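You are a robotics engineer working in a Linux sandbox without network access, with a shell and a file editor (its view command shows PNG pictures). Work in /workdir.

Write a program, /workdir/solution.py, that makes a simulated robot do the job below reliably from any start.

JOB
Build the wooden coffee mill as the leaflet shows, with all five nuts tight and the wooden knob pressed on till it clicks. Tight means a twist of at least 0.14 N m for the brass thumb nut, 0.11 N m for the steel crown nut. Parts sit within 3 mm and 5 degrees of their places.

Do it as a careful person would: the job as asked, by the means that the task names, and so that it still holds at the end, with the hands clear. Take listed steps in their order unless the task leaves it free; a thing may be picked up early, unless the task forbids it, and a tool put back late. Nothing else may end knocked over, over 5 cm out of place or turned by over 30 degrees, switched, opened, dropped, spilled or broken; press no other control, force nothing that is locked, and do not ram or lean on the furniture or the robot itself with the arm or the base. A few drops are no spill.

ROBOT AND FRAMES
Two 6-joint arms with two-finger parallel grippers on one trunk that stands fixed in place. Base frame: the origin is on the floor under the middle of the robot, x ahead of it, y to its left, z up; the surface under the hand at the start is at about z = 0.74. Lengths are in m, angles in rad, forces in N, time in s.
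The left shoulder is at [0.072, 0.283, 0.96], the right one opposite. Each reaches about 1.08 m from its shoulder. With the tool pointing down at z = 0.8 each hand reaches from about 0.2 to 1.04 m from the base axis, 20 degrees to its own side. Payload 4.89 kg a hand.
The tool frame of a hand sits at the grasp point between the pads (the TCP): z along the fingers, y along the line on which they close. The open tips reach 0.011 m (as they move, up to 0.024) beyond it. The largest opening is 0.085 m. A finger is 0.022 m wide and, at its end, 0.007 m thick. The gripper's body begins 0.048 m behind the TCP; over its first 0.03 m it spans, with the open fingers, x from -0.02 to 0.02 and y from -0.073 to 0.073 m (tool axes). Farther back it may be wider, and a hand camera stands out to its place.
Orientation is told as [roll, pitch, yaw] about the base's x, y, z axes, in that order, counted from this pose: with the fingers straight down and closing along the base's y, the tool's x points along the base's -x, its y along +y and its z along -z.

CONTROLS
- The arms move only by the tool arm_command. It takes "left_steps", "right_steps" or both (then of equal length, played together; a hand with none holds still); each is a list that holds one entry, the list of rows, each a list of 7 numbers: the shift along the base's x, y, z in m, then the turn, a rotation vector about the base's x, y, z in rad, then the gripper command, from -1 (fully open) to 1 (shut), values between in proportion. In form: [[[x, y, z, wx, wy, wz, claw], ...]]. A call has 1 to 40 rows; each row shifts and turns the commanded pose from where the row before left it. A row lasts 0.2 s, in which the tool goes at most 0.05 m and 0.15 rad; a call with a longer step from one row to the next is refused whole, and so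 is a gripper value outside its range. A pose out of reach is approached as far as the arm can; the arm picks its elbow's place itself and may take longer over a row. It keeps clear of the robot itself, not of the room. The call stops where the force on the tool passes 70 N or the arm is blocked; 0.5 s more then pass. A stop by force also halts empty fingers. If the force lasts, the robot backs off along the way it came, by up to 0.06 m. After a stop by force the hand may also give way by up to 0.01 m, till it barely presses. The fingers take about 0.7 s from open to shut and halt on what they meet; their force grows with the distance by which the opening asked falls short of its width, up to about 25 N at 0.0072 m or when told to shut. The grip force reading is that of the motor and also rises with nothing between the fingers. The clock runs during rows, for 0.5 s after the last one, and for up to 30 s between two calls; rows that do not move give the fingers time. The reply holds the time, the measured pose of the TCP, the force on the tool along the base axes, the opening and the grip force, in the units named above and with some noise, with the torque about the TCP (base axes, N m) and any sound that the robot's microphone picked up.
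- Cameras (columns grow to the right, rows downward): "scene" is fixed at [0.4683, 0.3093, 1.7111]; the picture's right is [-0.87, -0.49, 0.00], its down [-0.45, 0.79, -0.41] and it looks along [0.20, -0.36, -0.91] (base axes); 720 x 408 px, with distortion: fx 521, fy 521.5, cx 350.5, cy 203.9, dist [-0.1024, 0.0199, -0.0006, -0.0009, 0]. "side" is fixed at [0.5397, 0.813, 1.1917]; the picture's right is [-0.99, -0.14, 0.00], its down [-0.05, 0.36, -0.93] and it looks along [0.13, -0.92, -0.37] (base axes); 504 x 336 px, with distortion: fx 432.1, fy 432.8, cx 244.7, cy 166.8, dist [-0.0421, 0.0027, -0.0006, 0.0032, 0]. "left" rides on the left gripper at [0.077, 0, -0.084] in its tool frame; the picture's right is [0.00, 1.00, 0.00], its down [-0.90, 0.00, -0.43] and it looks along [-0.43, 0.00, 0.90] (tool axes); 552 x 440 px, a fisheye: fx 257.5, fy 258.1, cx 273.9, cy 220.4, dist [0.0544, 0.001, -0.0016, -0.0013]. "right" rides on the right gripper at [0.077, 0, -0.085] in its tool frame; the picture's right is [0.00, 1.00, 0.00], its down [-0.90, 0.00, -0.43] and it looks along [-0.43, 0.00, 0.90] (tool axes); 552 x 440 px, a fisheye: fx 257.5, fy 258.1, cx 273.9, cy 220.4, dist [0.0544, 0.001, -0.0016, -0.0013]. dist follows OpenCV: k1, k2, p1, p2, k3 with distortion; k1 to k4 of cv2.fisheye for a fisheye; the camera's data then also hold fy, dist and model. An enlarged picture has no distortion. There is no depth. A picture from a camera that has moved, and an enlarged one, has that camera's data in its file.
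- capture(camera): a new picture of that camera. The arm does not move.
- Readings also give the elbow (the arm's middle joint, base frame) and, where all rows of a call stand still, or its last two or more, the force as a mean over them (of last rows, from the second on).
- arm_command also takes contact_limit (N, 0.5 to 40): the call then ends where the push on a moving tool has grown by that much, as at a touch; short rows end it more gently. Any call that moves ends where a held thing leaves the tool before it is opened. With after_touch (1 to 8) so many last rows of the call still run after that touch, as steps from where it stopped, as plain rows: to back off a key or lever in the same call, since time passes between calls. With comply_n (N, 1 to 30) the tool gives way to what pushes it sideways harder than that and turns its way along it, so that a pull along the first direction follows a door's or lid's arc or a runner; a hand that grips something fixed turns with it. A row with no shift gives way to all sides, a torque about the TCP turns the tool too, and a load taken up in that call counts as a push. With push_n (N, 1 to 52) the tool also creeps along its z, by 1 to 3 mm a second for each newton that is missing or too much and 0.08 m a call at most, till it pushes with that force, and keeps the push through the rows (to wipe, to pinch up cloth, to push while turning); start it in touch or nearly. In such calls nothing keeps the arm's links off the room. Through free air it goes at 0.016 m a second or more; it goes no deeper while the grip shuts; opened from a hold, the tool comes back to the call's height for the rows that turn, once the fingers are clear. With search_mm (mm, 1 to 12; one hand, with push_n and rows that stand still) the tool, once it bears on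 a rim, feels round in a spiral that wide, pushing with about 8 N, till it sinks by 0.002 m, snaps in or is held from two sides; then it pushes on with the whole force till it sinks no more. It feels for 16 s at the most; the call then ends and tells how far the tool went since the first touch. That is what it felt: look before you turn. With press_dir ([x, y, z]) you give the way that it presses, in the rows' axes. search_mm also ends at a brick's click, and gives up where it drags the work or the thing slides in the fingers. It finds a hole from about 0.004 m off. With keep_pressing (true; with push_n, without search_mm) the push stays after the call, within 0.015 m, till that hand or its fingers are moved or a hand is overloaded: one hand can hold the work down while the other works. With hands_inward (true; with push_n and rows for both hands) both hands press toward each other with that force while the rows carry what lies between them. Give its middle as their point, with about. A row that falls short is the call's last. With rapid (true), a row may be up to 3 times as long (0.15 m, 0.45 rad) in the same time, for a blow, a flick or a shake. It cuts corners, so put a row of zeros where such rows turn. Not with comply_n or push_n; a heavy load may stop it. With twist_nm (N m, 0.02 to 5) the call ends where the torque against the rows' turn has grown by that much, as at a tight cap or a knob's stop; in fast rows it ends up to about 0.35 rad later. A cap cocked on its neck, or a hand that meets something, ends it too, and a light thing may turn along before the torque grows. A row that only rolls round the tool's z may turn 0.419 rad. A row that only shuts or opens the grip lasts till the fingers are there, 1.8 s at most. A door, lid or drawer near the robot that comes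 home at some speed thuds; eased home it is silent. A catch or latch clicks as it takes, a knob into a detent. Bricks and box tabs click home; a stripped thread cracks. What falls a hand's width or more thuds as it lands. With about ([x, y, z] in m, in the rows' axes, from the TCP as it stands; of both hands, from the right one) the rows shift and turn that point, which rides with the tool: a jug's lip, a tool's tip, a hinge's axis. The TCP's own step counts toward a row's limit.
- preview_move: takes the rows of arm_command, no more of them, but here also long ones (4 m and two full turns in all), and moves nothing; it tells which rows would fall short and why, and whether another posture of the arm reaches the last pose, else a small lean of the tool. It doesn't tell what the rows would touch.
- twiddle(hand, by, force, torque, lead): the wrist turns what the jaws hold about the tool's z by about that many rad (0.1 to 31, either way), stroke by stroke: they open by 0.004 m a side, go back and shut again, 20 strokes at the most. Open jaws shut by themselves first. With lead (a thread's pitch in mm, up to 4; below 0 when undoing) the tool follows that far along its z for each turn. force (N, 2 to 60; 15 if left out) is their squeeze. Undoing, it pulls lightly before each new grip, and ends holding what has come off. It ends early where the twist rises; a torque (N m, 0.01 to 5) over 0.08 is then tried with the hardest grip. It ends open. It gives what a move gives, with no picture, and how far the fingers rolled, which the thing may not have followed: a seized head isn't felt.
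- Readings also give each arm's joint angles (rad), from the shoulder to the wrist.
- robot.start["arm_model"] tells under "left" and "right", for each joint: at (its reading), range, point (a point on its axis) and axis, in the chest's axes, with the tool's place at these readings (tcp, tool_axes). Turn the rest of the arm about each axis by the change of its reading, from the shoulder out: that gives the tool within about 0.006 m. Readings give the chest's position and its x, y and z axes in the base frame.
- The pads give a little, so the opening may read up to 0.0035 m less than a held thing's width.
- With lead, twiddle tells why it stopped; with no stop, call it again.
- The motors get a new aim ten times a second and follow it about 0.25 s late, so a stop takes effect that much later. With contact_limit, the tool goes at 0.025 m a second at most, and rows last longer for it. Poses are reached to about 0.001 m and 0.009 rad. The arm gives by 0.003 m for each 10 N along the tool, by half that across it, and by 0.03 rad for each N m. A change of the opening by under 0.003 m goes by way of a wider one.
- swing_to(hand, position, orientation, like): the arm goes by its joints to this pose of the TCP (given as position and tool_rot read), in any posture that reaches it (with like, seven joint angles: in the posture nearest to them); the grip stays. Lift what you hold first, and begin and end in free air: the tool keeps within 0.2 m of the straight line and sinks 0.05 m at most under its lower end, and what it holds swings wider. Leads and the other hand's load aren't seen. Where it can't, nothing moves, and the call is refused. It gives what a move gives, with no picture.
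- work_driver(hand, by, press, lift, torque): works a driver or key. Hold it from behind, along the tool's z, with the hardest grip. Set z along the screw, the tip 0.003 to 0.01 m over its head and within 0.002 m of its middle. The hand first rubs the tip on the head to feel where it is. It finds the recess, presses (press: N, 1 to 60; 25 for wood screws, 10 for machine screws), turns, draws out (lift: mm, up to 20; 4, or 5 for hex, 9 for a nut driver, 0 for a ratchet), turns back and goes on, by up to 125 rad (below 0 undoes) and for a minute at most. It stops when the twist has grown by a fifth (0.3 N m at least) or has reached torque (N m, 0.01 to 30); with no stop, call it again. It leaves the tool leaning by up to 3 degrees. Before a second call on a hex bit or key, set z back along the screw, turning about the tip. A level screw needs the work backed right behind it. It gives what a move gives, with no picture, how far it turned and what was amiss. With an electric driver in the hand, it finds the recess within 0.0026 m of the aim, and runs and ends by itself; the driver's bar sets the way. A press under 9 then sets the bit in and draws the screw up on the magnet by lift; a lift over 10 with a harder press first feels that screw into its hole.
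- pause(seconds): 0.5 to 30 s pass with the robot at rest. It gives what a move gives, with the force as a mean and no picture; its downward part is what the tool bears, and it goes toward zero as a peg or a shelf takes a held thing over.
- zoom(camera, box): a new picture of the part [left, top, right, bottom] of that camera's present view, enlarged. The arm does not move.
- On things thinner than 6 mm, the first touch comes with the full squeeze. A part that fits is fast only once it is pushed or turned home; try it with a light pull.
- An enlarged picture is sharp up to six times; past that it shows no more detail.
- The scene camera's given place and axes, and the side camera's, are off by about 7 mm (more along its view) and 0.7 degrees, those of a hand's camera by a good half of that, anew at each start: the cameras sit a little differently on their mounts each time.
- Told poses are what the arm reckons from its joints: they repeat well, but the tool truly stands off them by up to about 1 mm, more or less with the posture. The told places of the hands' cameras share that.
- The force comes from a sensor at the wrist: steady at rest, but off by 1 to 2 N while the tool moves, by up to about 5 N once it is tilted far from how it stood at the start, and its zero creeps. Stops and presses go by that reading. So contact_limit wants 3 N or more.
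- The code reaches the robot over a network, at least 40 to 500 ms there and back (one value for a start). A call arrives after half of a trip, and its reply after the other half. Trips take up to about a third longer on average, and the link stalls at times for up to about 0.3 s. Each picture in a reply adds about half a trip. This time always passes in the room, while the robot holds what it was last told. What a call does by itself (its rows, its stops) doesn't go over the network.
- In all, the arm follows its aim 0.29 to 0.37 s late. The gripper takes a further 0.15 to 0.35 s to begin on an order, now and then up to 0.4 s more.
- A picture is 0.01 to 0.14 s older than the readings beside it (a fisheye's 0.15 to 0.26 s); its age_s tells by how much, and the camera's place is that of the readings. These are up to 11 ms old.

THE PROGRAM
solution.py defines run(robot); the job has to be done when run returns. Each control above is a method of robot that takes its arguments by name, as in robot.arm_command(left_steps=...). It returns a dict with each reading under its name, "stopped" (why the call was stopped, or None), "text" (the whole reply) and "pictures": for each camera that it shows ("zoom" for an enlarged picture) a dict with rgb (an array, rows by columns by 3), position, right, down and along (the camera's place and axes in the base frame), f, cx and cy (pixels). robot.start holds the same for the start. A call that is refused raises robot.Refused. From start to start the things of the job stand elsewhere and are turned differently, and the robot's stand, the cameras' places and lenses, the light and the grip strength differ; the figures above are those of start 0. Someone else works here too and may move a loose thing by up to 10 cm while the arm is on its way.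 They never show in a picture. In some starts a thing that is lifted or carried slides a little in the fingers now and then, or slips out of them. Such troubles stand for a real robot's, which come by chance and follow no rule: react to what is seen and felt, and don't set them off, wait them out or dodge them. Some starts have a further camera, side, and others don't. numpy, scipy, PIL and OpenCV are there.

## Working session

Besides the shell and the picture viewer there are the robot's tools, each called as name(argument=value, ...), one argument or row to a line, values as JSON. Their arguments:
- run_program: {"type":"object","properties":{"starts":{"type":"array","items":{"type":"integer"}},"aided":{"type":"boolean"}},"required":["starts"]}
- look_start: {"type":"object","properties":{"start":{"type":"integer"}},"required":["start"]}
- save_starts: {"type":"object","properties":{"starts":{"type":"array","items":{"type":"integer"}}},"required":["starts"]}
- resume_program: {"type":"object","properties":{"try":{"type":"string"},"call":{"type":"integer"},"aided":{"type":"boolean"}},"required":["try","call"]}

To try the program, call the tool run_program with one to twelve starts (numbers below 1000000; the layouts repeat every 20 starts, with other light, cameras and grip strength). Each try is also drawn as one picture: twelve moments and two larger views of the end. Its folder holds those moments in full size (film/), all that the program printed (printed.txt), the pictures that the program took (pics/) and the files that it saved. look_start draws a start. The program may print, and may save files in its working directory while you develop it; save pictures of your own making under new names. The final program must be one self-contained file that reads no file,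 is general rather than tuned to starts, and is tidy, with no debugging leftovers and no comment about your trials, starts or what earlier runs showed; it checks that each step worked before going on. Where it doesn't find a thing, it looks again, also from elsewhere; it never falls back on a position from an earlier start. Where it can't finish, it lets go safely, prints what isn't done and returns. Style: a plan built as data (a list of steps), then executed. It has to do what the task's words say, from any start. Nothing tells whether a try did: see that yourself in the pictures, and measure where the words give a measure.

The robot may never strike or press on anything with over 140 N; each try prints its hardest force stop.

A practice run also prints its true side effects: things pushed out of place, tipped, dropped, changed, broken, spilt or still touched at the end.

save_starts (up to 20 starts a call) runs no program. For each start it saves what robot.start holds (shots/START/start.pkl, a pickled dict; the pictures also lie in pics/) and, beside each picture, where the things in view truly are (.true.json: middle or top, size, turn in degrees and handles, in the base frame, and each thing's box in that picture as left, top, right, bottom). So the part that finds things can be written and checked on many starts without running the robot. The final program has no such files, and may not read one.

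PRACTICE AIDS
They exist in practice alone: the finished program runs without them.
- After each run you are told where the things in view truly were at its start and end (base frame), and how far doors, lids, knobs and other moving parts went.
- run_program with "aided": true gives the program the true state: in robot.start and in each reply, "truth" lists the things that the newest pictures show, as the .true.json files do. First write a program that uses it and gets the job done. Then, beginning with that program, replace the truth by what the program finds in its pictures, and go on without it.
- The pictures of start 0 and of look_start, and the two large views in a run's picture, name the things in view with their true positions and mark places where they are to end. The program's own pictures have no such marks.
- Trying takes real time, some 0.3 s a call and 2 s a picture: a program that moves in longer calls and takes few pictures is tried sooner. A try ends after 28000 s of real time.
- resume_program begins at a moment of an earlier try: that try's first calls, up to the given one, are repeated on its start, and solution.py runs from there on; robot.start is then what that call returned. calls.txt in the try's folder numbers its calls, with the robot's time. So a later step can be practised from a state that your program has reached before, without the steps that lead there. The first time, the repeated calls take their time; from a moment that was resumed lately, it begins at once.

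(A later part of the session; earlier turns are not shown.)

```bash
cd /workdir; cat dev/p3_parts.py dev/p4_search.py
```

```text
# ---------------------------------------------------------------- what things look like

class Kind:
    """A kind of part or mark: its level edges, over an origin in its underside, and the turn after which they repeat.

    A part that lies on the table also has points on its upper skin, with their range of tint. fine holds the edges for an
    exact fit where those differ, calm the points of a plain face, and bulk the points that stand out beyond the edges.
    """

    def __init__(self, name, outline, period=0.0, skin=None, tints=None, fine=None, calm=None, bulk=(), least_score=0.55,
                 distance=0.13):
        self.name, self.outline, self.period, self.tints, self.calm = name, outline, period, tints, calm
        self.skin = None if skin is None else np.array(skin, float)
        self.least_score = least_score
        self.fine = outline if fine is None else fine
        self.radius = np.hypot(*outline.points[:, :2].T).max()
        self.height = outline.points[:, 2].max()
        self.distance = max(distance, 2.4 * self.radius)
        body = np.vstack([outline.points[:, :2], np.reshape(bulk, (-1, 2))])
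        self.foot = np.c_[body, np.zeros(len(body))]
        self.part, self.upright, self.raised = self, Pose(), None

    def surroundings(self):
        """Points just outside the part, at the height of its skin."""
        ways = ring(1.0, 0.0)
        rim = self.outline.points[(self.outline.points @ ways.T).argmax(0)]
        rim = np.vstack([rim, (rim + np.roll(rim, 1, 0)) / 2])
        return (rim + np.vstack([ways, ways]) * (0.005 + 0.08 * self.radius)) * (1, 1, 0) + (0, 0, self.skin[0, 2])

    def alike(self, pose):
        """The poses in which the part looks and fits the same; a choice of them where it is round."""
        return [pose.turned(angle) for angle in np.arange(0.0, FULL - 1e-6, self.period or FULL / 24)]

    def right_way_round(self, view, pose):
        return pose


class Fallen(Kind):
    """A part that has fallen over toward -x. upright is the pose of its own axes.

    If it can stand, it rights itself from a tilt of slack, and raised is its pose when it is held so.
    """

    def __init__(self, part, upright, slack, edges, period, skin, tints, calm=None):
        levels = np.c_[edges.points[:, :2], np.round(edges.points[:, 2] / 0.006) * 0.006]
        super().__init__(part.name, Outline(levels, edges.tangents), period, skin, tints, edges, calm, least_score=0.45)
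        self.part, self.upright = part, upright
        if slack is not None:
            self.raised = Pose.leaning((0.0, 0.0, 0.0), 0.0, slack - math.acos(upright.R[2, 2])) * Pose(-upright.p)

    def alike(self, pose):
        return [pose]


class FlatBoard(Fallen):
    """A board on its face. Its lower edge is bevelled."""

    def __init__(self, part):
        half = part.height / 2
        face = np.array([(x * (half - 0.006), y * 0.032, 0.006) for x in (-1, 0, 1) for y in np.linspace(-1, 1, 7)])
        upright = Pose.leaning((half, 0.0, 0.003), 0.0, QUARTER).turned(QUARTER)
        super().__init__(part, upright, 0.0, rectangle(half, 0.0382, 0.006), HALF, face, WOOD, face)
        self.bevel = mirrored(path(0.006, (half - 0.0016, 0.0), (half - 0.0016, 0.035), spacing=0.004)
                              + line((half - 0.0016, 0.0382, 0.0055), (half, 0.0367, 0.005), 0.0002), x=(1,))

    def right_way_round(self, view, pose):
        return max((pose, pose.turned(HALF)), key=lambda way: view.nearest_edges(self.bevel.placed(way), 0.0004)[2].mean())


class Rolled(Fallen):
    """A turned part with a profile of (height, radius), which lies on two of those rims."""

    def __init__(self, part, profile, rests, slack, tints):
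        (z0, r0), (z1, r1) = (profile[index] for index in rests)
        tilt, length = math.atan2(r1 - r0, z1 - z0), profile[-1][0]
        upright = Pose.leaning((length / 2 * math.cos(tilt), 0.0, r0 * math.cos(tilt) - z0 * math.sin(tilt)), 0.0, QUARTER - tilt)
        flanks = joined(line((0.0, a[1], a[0]), (0.0, b[1], b[0]), 0.001) for a, b in zip(profile, profile[1:]) if b[0] > a[0])
        rims = joined(circle(r, z, count=round(r * 4000)) for z, r in {profile[0], profile[-1], (z0, r0), (z1, r1)})
        edges = (mirrored(flanks, x=(1,)) + rims.only(rims.points[:, 0] > 0)).placed(upright)
        axis = upright(np.outer(np.linspace(0.2, 0.8, 7) * length, UP))
        super().__init__(part, upright, slack, edges, FULL, np.c_[axis[:, :2], np.full(7, axis[:, 2].mean())], tints)


GREY, WOOD, COPPER, BRASS = (0.03, 0.45), (0.25, 1.1), (0.3, 2.0), (0.45, 2.0)
STUD_SPAN, CRANK_THROW, CUP = 0.046, 0.065, (0.068, 0.05)

FRAME = Kind("frame",
             mirrored(path(0.014, (0.0565, 0.0), (0.0565, 0.034)) + path(0.014, (0.0, 0.0565), (0.034, 0.0565))
                      + joined(path(0.02, (x, 0.0), (x, 0.033), spacing=0.002) for x in (0.03, 0.034))
                      + path(0.083, (0.035, 0.053), (0.053, 0.053), (0.053, 0.035), spacing=0.001)
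                      + circle(0.003, 0.107, STUD_SPAN, STUD_SPAN, 30)),
             HALF, np.vstack([ring(0.02, 0.014), ring(0.05, 0.014)]), WOOD, bulk=ring(0.08, 0.0, 8)[1::2, :2], least_score=0.25,
             calm=mirrored(joined(path(0.014, (x, 0.0), (x, 0.033), spacing=0.003) for x in (0.005, 0.012, 0.02))).points)
DRAWER = Kind("drawer",
              mirrored(path(0.042, (0.0, -0.0345), (0.034, -0.0345), (0.034, -0.029), (0.0, -0.029))
                       + path(0.038, (0.029, -0.029), (0.029, 0.0535), (0.0, 0.0535))
                       + path(0.038, (0.025, -0.029), (0.025, 0.0495), (0.0, 0.0495)), y=(1,)),
              FULL, [(x, y, 0.038) for x in (-0.026, 0.0, 0.026) for y in (-0.02, 0.0, 0.02, 0.04)], WOOD,
              bulk=[(-0.008, -0.0535), (0.008, -0.0535)])
RACK = Kind("rack",
            mirrored(path(0.016, (0.0, 0.068), (0.048, 0.068), (0.048, 0.058)) + path(0.016, (0.048, 0.05), (0.048, 0.022))
                     + path(0.016, (0.048, 0.014), (0.048, 0.0))) + circle(0.016, 0.022, *CUP, count=120),
            FULL, [(x, y, 0.016) for x in (-0.044, 0.044) for y in (-0.036, 0.0, 0.036)] + [(CUP[0], CUP[1] - 0.013, 0.022)] * 3, WOOD)
PANEL, RAIL = (Kind(name, rectangle(0.0382, 0.003, z, 0.002) + mirrored(path(z, (0.0382, 0.0), (0.0382, 0.003), spacing=0.0003)), HALF,
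                    line((-0.036, 0.0, z), (0.036, 0.0, z), 0.008).points, WOOD, least_score=0.52, distance=0.22,
                    calm=mirrored(path(z, (0.03, 0.0), (0.037, 0.0), spacing=0.0005), y=(1,)).points)
               for name, z in (("wall panel", 0.069), ("front rail", 0.025)))
PLATE = Kind("top plate",
             rectangle(0.057, 0.057, 0.01, 0.003) + circle(0.0174, 0.01, count=60)
             + mirrored(circle(0.0035, 0.01, STUD_SPAN, STUD_SPAN, 16)), QUARTER, ring(0.035, 0.01), WOOD)
NUT = Kind("thumb nut", circle(0.0108, 0.013) + circle(0.0032, 0.013), 0.0, ring(0.007, 0.013), BRASS)
BURR = Kind("ring burr", circle(0.024, 0.024) + circle(0.015, 0.024), 0.0, ring(0.0195, 0.024), GREY, least_score=0.62)
SPINDLE_TIP = circle(0.002, 0.109) + circle(0.003, 0.108) + circle(0.0049, 0.0865, count=36)
SPINDLE = Kind("spindle", SPINDLE_TIP, QUARTER, fine=SPINDLE_TIP + rectangle(0.0033, 0.0033, 0.097, 0.0005),
               calm=ring(0.0015, 0.109), bulk=ring(0.0105, 0.0)[:, :2], least_score=0.2)
HOPPER = Kind("hopper",
              circle(0.038, 0.038) + circle(0.0358, 0.038) + circle(0.0055, 0.04)
              + mirrored(path(0.038, (0.011, 0.005), (0.033, 0.005), spacing=0.001)),
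              HALF, ring(0.033, 0.038)[[1, 2, 3, 4, 5, 7, 8, 9, 10, 11]], COPPER)
SPACER = Kind("spacer", circle(0.009, 0.012) + circle(0.0057, 0.012), 0.0, ring(0.0076, 0.012), GREY, least_score=0.62)
WHEEL = Kind("grind wheel", circle(0.0195, 0.008) + circle(0.0056, 0.008), 0.0, ring(0.012, 0.008), BRASS)
LOCK = Kind("lock ring", circle(0.013, 0.008) + circle(0.0056, 0.008), 0.0, ring(0.0095, 0.008), GREY)
CRANK = Kind("crank",
             rectangle(0.01, 0.01, 0.012, 0.001) + rectangle(0.0039, 0.0039, 0.012, 0.001)
             + path(0.006, (0.012, 0.006), (0.072, 0.006), (0.072, -0.006), (0.012, -0.006))
             + circle(0.0024, 0.026, CRANK_THROW, 0.0, 16),
             FULL, [(x, 0.0, 0.006) for x in np.linspace(0.02, 0.05, 7)] + list(ring(0.007, 0.012, 4)), GREY)
CROWN = Kind("crown nut", circle(0.0122, 0.008, count=36) + circle(0.0092, 0.012), 0.0, ring(0.004, 0.015), GREY)
KNOB = Kind("knob", circle(0.0128, 0.026) + circle(0.009, 0.032, count=20), 0.0, ring(0.006, 0.032), WOOD,
            calm=ring(0.0062, 0.032, 24), least_score=0.45)

LOOSE_KINDS = (RACK, PLATE, DRAWER, HOPPER, BURR, CRANK, WHEEL, NUT, SPACER, LOCK, CROWN, KNOB)
IN_THE_RACK = {RAIL: [(0.0, -0.054, 0.006)], PANEL: [(0.0, y, 0.006) for y in (-0.018, 0.018, 0.054)], SPINDLE: [(*CUP, 0.011)]}

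FLAT_PANEL, FLAT_RAIL = FlatBoard(PANEL), FlatBoard(RAIL)
LYING_NUT = Rolled(NUT, [(0.0, 0.007), (0.004, 0.007), (0.004, 0.011), (0.013, 0.011)], (2, 3), 0.4, BRASS)
LYING_SPINDLE = Rolled(SPINDLE, [(0.0, 0.002), (0.005, 0.003), (0.005, 0.0105), (0.008, 0.0105), (0.023, 0.005), (0.0865, 0.005),
                                 (0.0865, 0.004), (0.0975, 0.004), (0.0975, 0.003), (0.109, 0.003)], (3, 5), None, GREY)
LYING_SPACER = Rolled(SPACER, [(0.0, 0.009), (0.012, 0.009)], (0, 1), 0.55, GREY)
LYING_KNOB = Rolled(KNOB, [(0.0, 0.0085), (0.008, 0.0095), (0.018, 0.0128), (0.027, 0.0128), (0.032, 0.009)], (0, 2), 0.12, WOOD)


def two_posts():
    """The grooved tops of the two posts at the frame's -x side, and their studs as seen from between them."""
    groove = path(0.083, (0.047, 0.053), (0.035, 0.053), (0.035, 0.0485), (0.039, 0.0485), (0.039, 0.0418), (0.035, 0.0418),
                  (0.035, 0.035), spacing=0.0007)
    tops = groove + Outline(groove.points[:, [1, 0, 2]], groove.tangents[:, [1, 0, 2]]) + circle(0.002, 0.108, STUD_SPAN, STUD_SPAN)
    flanks = joined(line((x, STUD_SPAN, 0.085), (x, STUD_SPAN, 0.106), 0.001) for x in (STUD_SPAN - 0.003, STUD_SPAN + 0.003))
    return Kind("posts", mirrored(tops, x=(-1,)), FULL, fine=mirrored(tops + flanks, x=(-1,)))


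POSTS = two_posts()
OPEN_MILL = Kind("mill", FRAME.outline.only(FRAME.outline.points[:, 2] != 0.02), QUARTER)
COVERED_MILL = Kind("mill", rectangle(0.057, 0.057, 0.094, 0.002), QUARTER, mirrored(path(0.094, (0.052, 0.0), (0.052, 0.03))).points, WOOD)
STUD = Kind("stud", circle(0.002, 0.108) + circle(0.003, 0.107), calm=ring(0.0015, 0.108))
PLATE_HOLE = Kind("hole in the plate", circle(0.0174, 0.084))
BURR_FLANGE = Kind("burr's flange", circle(0.024, 0.102))
SHAFT = Kind("spindle's tip", SPINDLE.outline.placed(Pose((0.0, 0.0, 0.076))), calm=ring(0.0015, 0.185))
SQUARE = Kind("spindle's square", SPINDLE.fine.placed(Pose((0.0, 0.0, 0.076))), QUARTER, calm=SHAFT.calm)
THREAD = Kind("spindle's thread", circle(0.002, 0.185) + circle(0.003, 0.184), calm=SHAFT.calm)
PIN = Kind("crank's pin", circle(0.0024, 0.186), calm=ring(0.0019, 0.186))
NUT_ON_STUD = Kind("nut on its stud", circle(0.0108, 0.111) + circle(0.0032, 0.111))
CROWN_ON_SPINDLE = Kind("crown nut on the spindle", CROWN.outline.placed(Pose((0.0, 0.0, 0.18))))
KNOB_ON_CRANK = Kind("knob on the crank", KNOB.outline.placed(Pose((0.0, 0.0, 0.166))))


# ---------------------------------------------------------------- finding things

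def level_maps(views, corner, shape, step, z):
    """What the views show on a level grid at height z: edge directions (complex doubled angles), tints and edge strengths."""
    maps, cover = np.zeros((*shape, 4), np.float32), np.full((*shape, 1), 1e-9, np.float32)
    grid = np.array([[0.0, step, corner[0]], [step, 0.0, corner[1]], [0.0, 0.0, z]])
    for view in views:
        lens = np.array([[view.f, 0.0, view.centre[0]], [0.0, view.f, view.centre[1]], [0.0, 0.0, 1.0]])
        warp = lens @ view.camera.R.T @ (grid - np.outer(view.camera.p, (0, 0, 1)))
        rows, columns = view.rgb.shape[:2]
        seen = np.array([[0, 0, 1], [columns, 0, 1], [columns, rows, 1], [0, rows, 1]]) @ np.linalg.inv(warp).T
        seen = seen[:, :2] / seen[:, 2:]
        left, top = np.clip(seen.min(0), 0, shape[::-1]).astype(int)
        right, bottom = np.clip(seen.max(0), 0, shape[::-1]).astype(int)
        if right - left < 8 or bottom - top < 8:
            continue

        def laid(image):
            return cv2.warpPerspective(image, warp @ [[1, 0, left], [0, 1, top], [0, 0, 1]], (right - left, bottom - top),
                                       flags=cv2.INTER_LINEAR | cv2.WARP_INVERSE_MAP, borderMode=cv2.BORDER_REPLICATE)

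        pixels = step * view.f / (view.camera.p[2] - z)
        image = laid(cv2.GaussianBlur(view.logarithm, (0, 0), max(0.6 * pixels, 0.8)))
        field = doubled_angles(*(cv2.Sobel(image, cv2.CV_32F, *order) * 0.3 for order in ((0, 1), (1, 0))))
        unrest = np.hypot(field[..., 0], field[..., 1])
        field -= 0.7 * cv2.GaussianBlur(field, (0, 0), 3.0)
        inward = np.minimum.outer(*(np.minimum(np.arange(n), np.arange(n)[::-1]) for n in (rows, columns)))
        weight = laid(np.float32(inward / 50) ** 4)[..., None]
        maps[top:bottom, left:right] += np.dstack([field, laid(view.tint()), unrest]) * weight
        cover[top:bottom, left:right] += weight
    maps /= cover
    return maps[..., 0] + 1j * maps[..., 1], maps[..., 2], maps[..., 3]


def search(views, kind, area, z, step, yaws=None, count=1):
    """Scores and upright poses, best first, at which a kind agrees with the views within area (x0, x1, y0, y1)."""
    if yaws is None:
        yaws = np.arange(0.0, kind.period, 1.5 * step / kind.radius) if kind.period else [0.0]
    half = math.ceil((1.08 * kind.radius + 0.005) / step) + 1
    size = [round((area[k + 1] - area[k]) / step) + 1 for k in (0, 2)]
    shape = tuple(fft.next_fast_len(length + 2 * half) for length in size)
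    corner = np.array([area[0], area[2]]) - half * step
    layers = []
    for height in set(kind.outline.points[:, 2]):
        edges = kind.outline.only(kind.outline.points[:, 2] == height)
        wanted = -(edges.tangents[:, 0] + 1j * edges.tangents[:, 1]) ** 2 / len(kind.outline)
        layers.append((level_maps(views, corner, shape, step, z + height)[0], edges.points, wanted, 2))
    if kind.calm is not None:
        layers.append((level_maps(views, corner, shape, step, z + kind.calm[0, 2])[2], kind.calm, -0.5 / len(kind.calm), 0))
    if kind.tints:
        tint = level_maps(views, corner, shape, step, z + kind.skin[0, 2])[1]
        (low, high), around = kind.tints, kind.surroundings()
        layers.append((np.interp(tint, (low - 0.1, low + 0.1, high, high + 0.2), (0, 1, 1, 0)), kind.skin, 0.3 / len(kind.skin), 0))
        if z < TABLE + 0.001:
            layers.append((np.interp(tint, (0.1, 0.3), (0, 1)), around, -0.3 / len(around), 0))
    layers = [(fft.fft2(image.astype(np.complex64)), *rest) for image, *rest in layers]
    best, best_yaw = np.full(size, -1.0, np.float32), np.zeros(size)
    for yaw in yaws:
        product = 0.0
        for spectrum, points, weights, order in layers:
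            kernel = np.zeros((2 * half + 1, 2 * half + 1), np.complex64)
            cells = np.rint(points @ rot_z(yaw)[:2].T / step).astype(int) + half
            np.add.at(kernel, tuple(cells.T), weights * np.exp(1j * order * yaw))
            product += spectrum * fft.fft(fft.fft(kernel, shape[0], 0), shape[1], 1).conj()
        score = fft.ifft2(product).real[:size[0], :size[1]]
        best_yaw[score > best] = yaw
        best = np.maximum(best, score)
    found = []
    for _ in range(count):
        i, j = np.unravel_index(best.argmax(), best.shape)
        found.append((float(best[i, j]), Pose.level((area[0] + i * step, area[2] + j * step, z), best_yaw[i, j])))
        cv2.circle(best, (int(j), int(i)), max(half // 2, round(0.015 / step)), -1.0, -1)
    return found


def locate(view, kind, guess, reach, turn=0.0):
    """The score and the exact pose of a kind in a view, within reach (m) and turn (rad) of a guess."""
    step = float(np.clip(min(kind.radius / 25, reach / 6), 0.00015, 0.001))
    turns = math.ceil(turn / min(0.05, 1.5 * step / kind.radius)) if kind.period else 0
    yaws = guess.yaw + np.linspace(-turn, turn, 2 * turns + 1) * (turns > 0)
    x, y, z = guess.p
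    score, pose = search([view], kind, (x - reach, x + reach, y - reach, y + reach), z, step, yaws)[0]
    freedom = (0.003, 0.003, 0.003, 0.0, 0.0, 0.05 if turns else 0.0)
    pose = fit_outline([view], kind.fine, pose, freedom, np.geomspace(1.4 * step + 0.0001, 0.2 * step + 0.0002, 4))[0]
    ray = pose(kind.fine.points.mean(0)) - view.camera.p
    return score, pose.shifted(*(ray * (z - pose.p[2]) / ray[2]))


def track(view, outline):
    """How an outline, given in the hand's axes like the view, has slid along the fingers and tipped between them."""
    shifts = np.outer(np.arange(-0.014, 0.005, 0.0003), UP)
    n = view.edge_places(outline)[1]
    telling = np.abs(n[:, 1]) + 0.1
    wanted = np.c_[n[:, 0] ** 2 - n[:, 1] ** 2, 2 * n[:, 0] * n[:, 1]] * (telling / telling.sum())[:, None]
    field = doubled_angles(*view.gradients(2.0))
    scores = (sample(field, view.project(outline.points + shifts[:, None])) * wanted).sum((1, 2)) - 12 * np.abs(shifts[:, 2])
    return fit_outline([view], outline, Pose(shifts[scores.argmax()]), (0.0003, 0.0005, 0.003, 0.0, 0.04, 0.0), (0.0009, 0.0006, 0.0004))


LABEL_STRIP = np.dstack([*np.meshgrid(np.linspace(-0.028, 0.028, 141), np.linspace(-0.066, -0.056, 26)), np.full((26, 141), 0.002)])


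def label_contrast(view, strip):
    """How much the middle of a strip along the frame's edge stands out in white."""
    whiteness = sample(view.logarithm.min(2), view.project(strip))
    rise = (whiteness - np.median(whiteness, axis=1, keepdims=True)).max(0)
    return rise[50:91].mean() - np.r_[rise[:35], rise[-35:]].mean()


def padded(points, margin):
    """Points around the given ones, that much farther out on each side."""
    return np.vstack([np.reshape(points, (-1, 3)) + (a * margin, b * margin, 0.0) for a in (-1, 0, 1) for b in (-1, 0, 1)])
```

```bash
cd /workdir; cat dev/p5_bench.py dev/p7_plan.py; cat dev/dbg.py
```

```text
# ---------------------------------------------------------------- what stands where

WORK_AREA = (0.22, 1.04, -0.5, 0.44)
MAP_CORNER, MAP_STEP, MAP_SHAPE = np.array([0.1, -0.7]), 0.002, (600, 700)
TALLEST = 0.27
MARGINS = (0.002, 0.006, 0.014)


def map_cells(points):
    """Columns and rows of the bench's maps at points."""
    return (np.asarray(points)[..., 1::-1] - MAP_CORNER[::-1]) / MAP_STEP


def around(point, reach):
    return point[0] - reach, point[0] + reach, point[1] - reach, point[1] + reach


def paint(image, places, value):
    cv2.fillConvexPoly(image, cv2.convexHull(np.rint(places).astype(np.int32)), value)


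def disc(radius):
    return cv2.getStructuringElement(cv2.MORPH_ELLIPSE, (2 * round(radius / MAP_STEP) + 1,) * 2)


def overlap(relief, points):
    """How deep points lie under a map of heights; below zero where they are clear of it."""
    return float((sample(relief, map_cells(points)) - points[:, 2]).max())


class Thing:
    """A part at a place, which is given in the axes of the thing that it rests on, if it rests on one."""

    def __init__(self, kind, place, base=None):
        self.kind, self.place, self.base = kind, place, base
        self.screwed = 0.0

    @property
    def pose(self):
        return self.base.pose * self.place if self.base else self.place

    def put(self, pose):
        self.place = self.base.pose.inverse() * pose if self.base else pose

    @property
    def top(self):
        return self.pose.p + UP * self.kind.height

    def covers(self, point):
        hull = cv2.convexHull(np.float32(self.pose(self.kind.foot)[:, :2]))
        return cv2.pointPolygonTest(hull, (float(point[0]), float(point[1])), True) > -0.004


class Bench:
    """The mill, the parts that are still loose, and a map of whatever else stands on the table."""

    def __init__(self):
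        self.mill = None
        self.loose, self.mounted, self.doubts, self.first_places = [], [], [], []
        self.clutter = self.fixtures = np.zeros(MAP_SHAPE, np.float32)

    @property
    def things(self):
        return [self.mill] * bool(self.mill) + self.mounted + self.loose

    @property
    def covered(self):
        return any(thing.kind is PLATE for thing in self.mounted)

    def first(self, kind):
        """The part of a kind that is mounted, or the first that is."""
        return next(thing for thing in self.things if thing.kind is kind)

    def all_loose(self, kind):
        things = [thing for thing in self.loose if thing.kind.part is kind]
        if not things:
            raise Mishap(f"no {kind.name} is to be seen")
        return things

    def identify(self, views, astray=None):
        """Finds the mill and the loose parts, but for one that is astray. A large part rules out others in its place."""
        used = [thing.kind for thing in self.mounted] + [astray]
        self.loose = []
        for kind in LOOSE_KINDS:
            if kind is DRAWER:
                self.identify_mill(views)
            wanted = (4 if kind is NUT else 1) - used.count(kind)
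            others = self.loose + [self.mill] * (kind not in (RACK, PLATE))
            self.loose += [Thing(kind, pose) for _, pose in self.candidates(views, kind, others)[:wanted]] if wanted else []
        for rack in [thing for thing in self.loose if thing.kind is RACK]:
            self.loose += [Thing(kind, Pose(place), rack) for kind, places in IN_THE_RACK.items()
                           for place in places[used.count(kind):]]
        self.map_clutter(views)
        if not astray:
            self.fixtures = self.clutter
        if not self.mounted and not astray:
            self.first_places = [thing.pose.p for thing in self.things]

    def identify_mill(self, views):
        kind = COVERED_MILL if self.covered else OPEN_MILL if self.mounted else FRAME
        found = self.candidates(views, kind, self.loose, around(self.mill.pose.p, 0.11) if self.mounted else WORK_AREA)
        if not found:
            raise Mishap("the frame is not to be seen")
        pose = found[0][1]
        self.mill = self.mill or Thing(FRAME, pose)
        yaw = self.mill.pose.yaw
        self.mill.place = Pose.level(pose.p, yaw + wrap(pose.yaw - yaw, kind.period))

    def suspects(self, views, part, looks):
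        """Where and how a part that is astray may lie, likeliest first: on the table, on the top plate, or still in the rack."""
        found = [(score - 0.2 * bool(sample(self.fixtures, map_cells(pose.p))), Thing(look, pose))
                 for look in looks for score, pose in self.candidates(views, look, self.things)[:3]]
        if self.covered:
            deck = self.first(PLATE).top[2]
            found += [(score, Thing(look, pose)) for look in looks for score, pose in self.candidates(
                views, look, [thing for thing in self.mounted if thing.top[2] > deck + 0.003], around(self.mill.pose.p, 0.055), deck)[:1]]
        things = [thing for _, thing in sorted(found, key=lambda entry: -entry[0])[:4]]
        if part in IN_THE_RACK:
            place = IN_THE_RACK[part][sum(thing.kind is part for thing in self.mounted)]
            things += [Thing(part, Pose(place), rack) for rack in self.loose if rack.kind is RACK]
        return things

    def doubted(self, kind, pose):
        """How often a kind was sought at a place in vain."""
        return sum(other is kind and flat(pose.p - point) < 0.015 for other, point in self.doubts)

    def candidates(self, views, kind, others, area=WORK_AREA, z=TABLE):
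        """Scores of free places that look like a kind, best first. Those that a close look did not bear out come later."""
        found = search(views, kind, area, z, 0.0015 if kind.period else 0.001, count=14)
        found = [(score - 0.2 * self.doubted(kind, pose), pose)
                 for score, pose in found if score > 0.1 and not any(thing.covers(pose.p) for thing in others)]
        return sorted(found, key=lambda entry: -entry[0])

    def map_clutter(self, views):
        """Maps where no view shows the bare table. A patch may be as high as a board that leans back over it would be.

        A band that runs along the whole side of the table is the floor.
        """
        cells = np.dstack(np.meshgrid(*(np.arange(n) for n in MAP_SHAPE), indexing="ij"))
        ground = np.dstack([MAP_CORNER + MAP_STEP * cells, np.full(MAP_SHAPE, TABLE)])
        taken, bare = np.zeros(MAP_SHAPE, bool), np.zeros(MAP_SHAPE, bool)
        for view in views:
            verdict = np.where(view.tint() > 0.14, 1, -1).astype(np.float32)
            for thing in self.things:
                body = thing.pose(np.vstack([thing.kind.foot, thing.kind.foot + UP * thing.kind.height]))
                if flat(thing.pose.p - view.camera.p) < 0.5:
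                    paint(verdict, view.project(padded(body, 0.007)), 0.0)
            seen = sample(verdict, view.project(ground))
            taken, bare = taken | (seen > 0.5), bare | (seen < -0.5)
        mask = cv2.morphologyEx(np.uint8(taken & ~bare), cv2.MORPH_OPEN, disc(0.004))
        mask = cv2.morphologyEx(mask, cv2.MORPH_CLOSE, disc(0.008))
        depth = np.zeros(MAP_SHAPE, np.float32)
        for row in range(1, MAP_SHAPE[0]):
            depth[row] = (depth[row - 1] + MAP_STEP) * mask[row]
        floor = mask[round((0.25 - MAP_CORNER[0]) / MAP_STEP):round((0.8 - MAP_CORNER[0]) / MAP_STEP)].mean(0) > 0.9
        self.clutter = mask * np.where(floor, TABLE - 0.1, TABLE + np.minimum(0.015 + 1.7 * depth, TALLEST)).astype(np.float32)

    def reliefs(self, without=()):
        """Maps of the heights of the known things and of the clutter, each widened by the margins."""
        known = np.zeros(MAP_SHAPE, np.float32)
        for thing in sorted(self.things, key=lambda thing: thing.top[2]):
            if thing not in without:
                paint(known, map_cells(thing.pose(thing.kind.foot)), float(thing.top[2]))
        return [[cv2.dilate(heights, disc(margin)) for margin in MARGINS] for heights in (known, self.clutter)]

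    def clearings(self, thing):
        """Places with room for a thing, among those where parts have stood and so surely on the table."""
        known, clutter = self.reliefs((thing,))
        room = cv2.distanceTransform(np.uint8(known[0] + clutter[0] == 0), cv2.DIST_L2, 5) * MAP_STEP
        stood = np.zeros(MAP_SHAPE, np.uint8)
        paint(stood, map_cells(padded(self.first_places, 0.04)), 1)
        room = np.minimum(room, 0.08) * stood
        places = []
        while len(places) < 40 and room.max() > min(thing.kind.radius, 0.04) + 0.015:
            row, column = np.unravel_index(room.argmax(), MAP_SHAPE)
            places.append((*(MAP_CORNER + MAP_STEP * np.array([row, column])), TABLE))
            cv2.circle(room, (int(column), int(row)), round(0.045 / MAP_STEP), 0.0, -1)
        return places


# ---------------------------------------------------------------- the plan

def seat_at(z, x=0.0, y=0.0, turn=0.0):
    return Pose.level((0.0, 0.0, z), turn) * Pose((x, y, 0.0))


def wall(turn):
    return Fitting(PANEL, Grip(0.006, 0.051, 0.02, 0.014), seat_at(0.014, y=-0.045, turn=turn), 0.069)


def thumb_nut(corner):
    fitting = Fitting(NUT, Grip(0.022, 0.004, 0.034, 0.031), seat_at(0.1, STUD_SPAN, STUD_SPAN, corner * QUARTER), 0.008, STUD)
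    return [(f"put thumb nut {corner + 1} on its stud", Builder.mount, fitting),
            (f"tighten thumb nut {corner + 1}", Builder.tighten, Screwing(Grip(0.0225, 0.0045, 0.034, 0.031), NUT_ON_STUD, 0.094, 0.2))]


CROWN_SCREWING = Screwing(Grip(0.023, 0.002, 0.035, 0.032), CROWN_ON_SPINDLE, 0.175, 0.16, steadied=True)

PLAN = [
    ("look over the table", Builder.survey),
    ("calibrate the left camera", Builder.calibrate, "left"),
    ("calibrate the right camera", Builder.calibrate, "right"),
    ("find the parts", Builder.take_stock),
    ("find the frame's front", Builder.find_front),
    ("put the drawer in", Builder.mount,
     Fitting(DRAWER, Grip(0.058, 0.022, 0.072, 0.068, ((0.0, 0.01, QUARTER), (0.0, 0.01, -QUARTER))), seat_at(0.014, y=-0.0135), 0.069)),
    ("put the right wall in", Builder.mount, wall(QUARTER)),
    ("put the back wall in", Builder.mount, wall(HALF)),
    ("put the left wall in", Builder.mount, wall(-QUARTER)),
    ("put the front rail in", Builder.mount, Fitting(RAIL, Grip(0.006, 0.0135, 0.02, 0.014), seat_at(0.058, y=-0.045), 0.025)),
    ("put the top plate on", Builder.mount,
     Fitting(PLATE, Grip(0.0435, 0.002, 0.058, 0.056, ((0.0, 0.0352, 0.0), (0.0, -0.0352, 0.0))), seat_at(0.084), 0.024)),
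    *(step for corner in (0, 2, 1, 3) for step in thumb_nut(corner)),
    ("put the ring burr in", Builder.mount, Fitting(BURR, Grip(0.048, 0.017, 0.06, 0.058), seat_at(0.078), 0.016, PLATE_HOLE)),
    ("put the spindle in", Builder.mount,
     Fitting(SPINDLE, Grip(0.007, 0.0875, 0.02, 0.02), seat_at(0.076), 0.026, BURR_FLANGE, sideways=True)),
    ("put the hopper on", Builder.mount, Fitting(HOPPER, Grip(0.02, 0.03, 0.032, 0.03), seat_at(0.094), 0.091, SHAFT, centred=True)),
    ("put the spacer on", Builder.mount, Fitting(SPACER, Grip(0.018, 0.002, 0.03, 0.026), seat_at(0.134), 0.051, SHAFT)),
    ("put the grind wheel on", Builder.mount, Fitting(WHEEL, Grip(0.04, 0.0015, 0.052, 0.048), seat_at(0.146), 0.039, SHAFT)),
    ("put the lock ring on", Builder.mount, Fitting(LOCK, Grip(0.026, 0.0015, 0.038, 0.034), seat_at(0.154), 0.031, SHAFT)),
    ("put the crank on", Builder.mount,
     Fitting(CRANK, Grip(0.02, 0.002, 0.032, 0.028, ((0.0, 0.0, 0.0), (0.0, 0.0, HALF))), seat_at(0.163), 0.022, SQUARE, sideways=True)),
    ("put the crown nut on", Builder.mount, Fitting(CROWN, Grip(0.0235, 0.0015, 0.035, 0.032), seat_at(0.181), 0.004, THREAD)),
    ("tighten the crown nut", Builder.tighten, CROWN_SCREWING),
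    ("press the knob on", Builder.mount,
     Fitting(KNOB, Grip(0.0255, 0.012, 0.038, 0.036), seat_at(0.002, CRANK_THROW), 0.024, PIN, on=CRANK, clicks=True)),
    ("turn the crank to the side", Builder.turn_crank, CROWN_SCREWING),
    ("stand clear", Builder.stand_clear),
]
ATTEMPTS = 7


def perform(builder, title, action, *arguments):
    """Does a step. After a mishap the hands are freed, the table is looked over anew, and the step is begun again."""
    for attempt in range(ATTEMPTS):
        try:
            if attempt:
                builder.free_hands()
                builder.survey()
            action(builder, *arguments)
            return True
        except (Mishap, builder.robot.Refused) as trouble:
            print(f"{title}: {trouble}")
    return False


def run(robot):
    builder = Builder(robot)
    for index, step in enumerate(PLAN):
        if not perform(builder, *step):
            perform(builder, "let go", Builder.free_hands)
            print("Not done:", "; ".join(title for title, *_ in PLAN[index:]))
            return
    print("The coffee mill is built.")


import pickle as _pk, io as _io, os as _os, time as _time
np.set_printoptions(precision=4,suppress=True,linewidth=170)
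_look=Hand.look; TAG=['']; CALLS=[0]
def _look2(self,*a,**k):
    v=_look(self,*a,**k)
    _pk.dump(dict(side=self.side,tag=TAG[0],hp=v.hand_pose.p,hR=v.hand_pose.R,mp=self.mount.p,mR=self.mount.R,f=v.f,cx=v.centre[0],cy=v.centre[1],
        jpg=cv2.imencode('.png',v.rgb)[1],t=self.reply['time'],opening=self.opening),open(f'v{CALLS[0]:04d}.pkl','wb'))
    return v
Hand.look=_look2
_send=Hand.send
def _send2(self,rows,**k):
    r=_send(self,rows,**k)
    e=np.r_[self.pose.p-self.aim.p,Rotation.from_matrix(self.pose.R@self.aim.R.T).as_rotvec()]*1000
    LOG.write(f'      err {e.round(1)}\n')
    return r
Hand.send=_send2
class Spy:
    """Counts and logs the calls."""
    def __init__(s,robot): s._r=robot; s.start=robot.start; s.Refused=robot.Refused; s.truth=robot.start.get('truth')
    def __getattr__(s,name):
        f=getattr(s._r,name)
        def g(**k):
            t0=_time.time(); r=f(**k); CALLS[0]+=1
            if r.get('truth'): s.truth=r['truth']
            side='left' if 'left_steps' in k else 'right' if 'right_steps' in k else k.get('hand')
            if name=='preview_move': note('preview',r['text'][:150])
            elif side:
                o={a:b for a,b in k.items() if 'steps' not in a and a!='hand'}
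                extra=[l for l in r['text'].split('\n') if l.strip() and l not in str(r['stopped']) and not l.startswith(('left_','right_','time','chest','left j','right j','truth'))]
                F=r.get(side+'_mean force',r[side+'_contact_force'])
                LOG.write(f"#{CALLS[0]} {TAG[0]} t={r['time']} ({_time.time()-t0:.1f}s) {name} {side} {o or ''} p={r[side+'_position']} r={r[side+'_tool_rot']} F={F} T={r[side+'_torque']} w={r[side+'_opening']} g={r[side+'_grasp_force']} {'STOP '+str(r['stopped']).replace('the force on the tool changed by as much as was asked','touch').replace("; the commanded pose now lies on the row's line, as far along as the tool got",'') if r['stopped'] else ''} {' | '.join(extra)}\n"); LOG.flush()
            return r
        return g
class _Log:
    f=None
    def write(s,t):
        s.f=s.f or open('log.txt','w'); s.f.write(t)
    def flush(s): s.f.flush()
LOG=_Log()
def note(*a):
    t=' '.join(str(x) for x in a); LOG.write('   '+t+'\n'); LOG.flush()
def save_state(state,robot,name):
    class P(_pk.Pickler):
        def persistent_id(s,o):
            if o is robot: return ('robot',)
            if isinstance(o,type) and globals().get(o.__name__) is o: return ('g',o.__name__)
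            if isinstance(o,Kind): return ('g',[k for k,v in globals().items() if v is o][0])
    P(open(f'state_{CALLS[0]:04d}_{name}.pkl','wb')).dump((state,CALLS[0]))
def load_state(robot,path):
    class U(_pk.Unpickler):
        def persistent_load(s,i): return robot if i[0]=='robot' else globals()[i[1]]
    state,CALLS[0]=U(open(path,'rb')).load()
    return state

def _who(k): return k.name+'*'*(k.part is not k)
_locate=locate
def locate(view,kind,guess,reach,turn=0.0):
    s,p=_locate(view,kind,guess,reach,turn)
    note(f'locate {_who(kind)} v{CALLS[0]} score {s:.2f} at {p.p[:2]} yaw {math.degrees(p.yaw):.1f} moved {((p.p-guess.p)*1000)[:2].round(1)} {math.degrees(wrap(p.yaw-guess.yaw)):.1f}')
    return s,p
_choose=Builder.choose
def _choose2(self,t,grip,*a):
    c=_choose(self,t,grip,*a); hand,hold,pose,seat=c
    note(f'choose {_who(t.kind)} {hand.side} lean {math.acos(min(1,hold.R[2,2])):.2f} crowd {crowding(self.bench.reliefs((t,t.base)),hand.body(pose*hold,grip.opening)):.1f} rolls {hand.roll(pose*hold):.2f} {hand.roll(seat*hold):.2f} seat {seat.p.round(3)} {(seat*hold).R[:,2].round(2)}')
    return c
Builder.choose=_choose2
_lower=Builder.lower
def _lower2(self,hand,f,mouth,seat,groping):
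    r=_lower(self,hand,f,mouth,seat,groping); e=((hand.pose*hand.load.upright).p-seat.p)*1000
    note(f'LOWER {f.kind.name} {r} off {e.round(1)}'); SUM.append(f'{f.kind.name.split()[-1]}:{hand.side[0]}{e[2]:.1f}'+('' if r else '!'))
    return r
Builder.lower=_lower2
_cand=Bench.candidates
def _cand2(self,views,kind,*a):
    r=_cand(self,views,kind,*a); CANDS[kind]=[p for s,p in r]
    note(f'cand {_who(kind)}',' '.join(f'{s:.2f}({p.p[0]:.3f},{p.p[1]:.3f},{math.degrees(p.yaw):.0f})' for s,p in r[:6 if kind is NUT else 3]))
    return r
Bench.candidates=_cand2
SUM=[]
_track=track
def track(v,o):
    p,s=_track(v,o); note(f'track v{CALLS[0]} {s:.2f}',(Pose().twist_to(p)[[0,2,4]]*(1000,1000,57.3)).round(1)); return p,s
_follow=Builder.follow_load
def _follow2(self,hand):
    h=hand.load.held; _follow(self,hand)
    if hand.load.held is not h: print('SLIDE',hand.load.thing.kind.name,CALLS[0],(h.twist_to(hand.load.held)*np.repeat((1000,57.3),3)).round(1))
Builder.follow_load=_follow2
_sd=Builder.spin_down
def _sd2(self,hand,nut,grip):
    _sd(self,hand,nut,grip); note(f'screwed {nut.screwed:.1f}'); SUM.append(f'({nut.screwed:.1f})')
Builder.spin_down=_sd2
_lc=label_contrast
def label_contrast(v,s):
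    r=_lc(v,s); note(f'label {r:.3f}'); return r
CANDS={}
def decoys(b):
    seen=[t.pose.p for t in b.bench.loose]; TAG[0]='decoy'
    for K in (KNOB,CROWN,LOCK,SPACER,WHEEL,BURR,NUT):
        for p in CANDS[K][:6 if K is NUT else 3]:
            if min(flat(p.p-q) for q in seen)<0.025 or p.p[0]>0.9 or p.p[1]>0: continue
            seen.append(p.p); h=b.hands[1]; b.engage(h)
            b.hover(h,p.p+UP*0.02,LOOKING_HEIGHT,h.pose.yaw,ANY_TURN); h.look(padded(p.p+UP*0.015,0.04)); note('decoy',K.name,p.p)
def run(robot):
    robot=Spy(robot); t0=_time.time(); ROBOT.append(robot); CAMS.extend(robot.start.get('pictures',{}))
    if CFG.get('state'):
        builder,first=load_state(robot,CFG['state']); _pk.dump(0,open('resumed','wb'))
        for hand in builder.hands: hand.read(robot.start)
    else: builder,first=Builder(robot),0
    global ATTEMPTS
    ATTEMPTS=CFG.get('attempts',ATTEMPTS)
    for index,step in enumerate(PLAN):
        if index<first or any(w in step[0] for w in CFG.get('skip',())): continue
        if index>=CFG.get('last',99): break
        TAG[0]=f's{index}'; note('=====',index,step[0],f'real {_time.time()-t0:.0f}', _time.strftime('%H:%M:%S'))
        views=builder.views
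        if index>3: builder.views=[]
        if index>0 and (index>3 or CFG.get('last',99)<6): save_state((builder,index),robot,f's{index}')
        builder.views=views
        if not perform(builder,*step):
            print('FAILED',index,step[0]); break
        if step[1] is Builder.calibrate:
            h=[h for h in builder.hands if h.side==step[2]][0]; note('mount',h.told_mount.twist_to(h.mount)*1000)
        if step[1] is Builder.find_front: note('front',builder.bench.mill.pose.p,math.degrees(builder.bench.mill.pose.yaw))
        if step[1] is Builder.take_stock and CFG.get('decoys'): decoys(builder)
    if 'after' in CFG: CFG['after'](builder)
    print(' '.join(SUM)); print(f'real {_time.time()-t0:.0f} s, calls {CALLS[0]}, sim {builder.hands[0].reply["time"]}',_time.strftime('%H:%M:%S'))
_print=print
def print(*a):
    _print(*a); note('PRINT',*a)
    if ROBOT and ':' in str(a[0]) and str(a[0])[:4] in ('put ','tigh','pres','turn'):
        for cam in ('scene','side'):
            if cam in CAMS: cv2.imwrite(f'mishap_{CALLS[0]:04d}_{cam}.png',ROBOT[0].capture(camera=cam)['pictures'][cam]['rgb'][:,:,::-1])
ROBOT=[]; CAMS=['scene']
```

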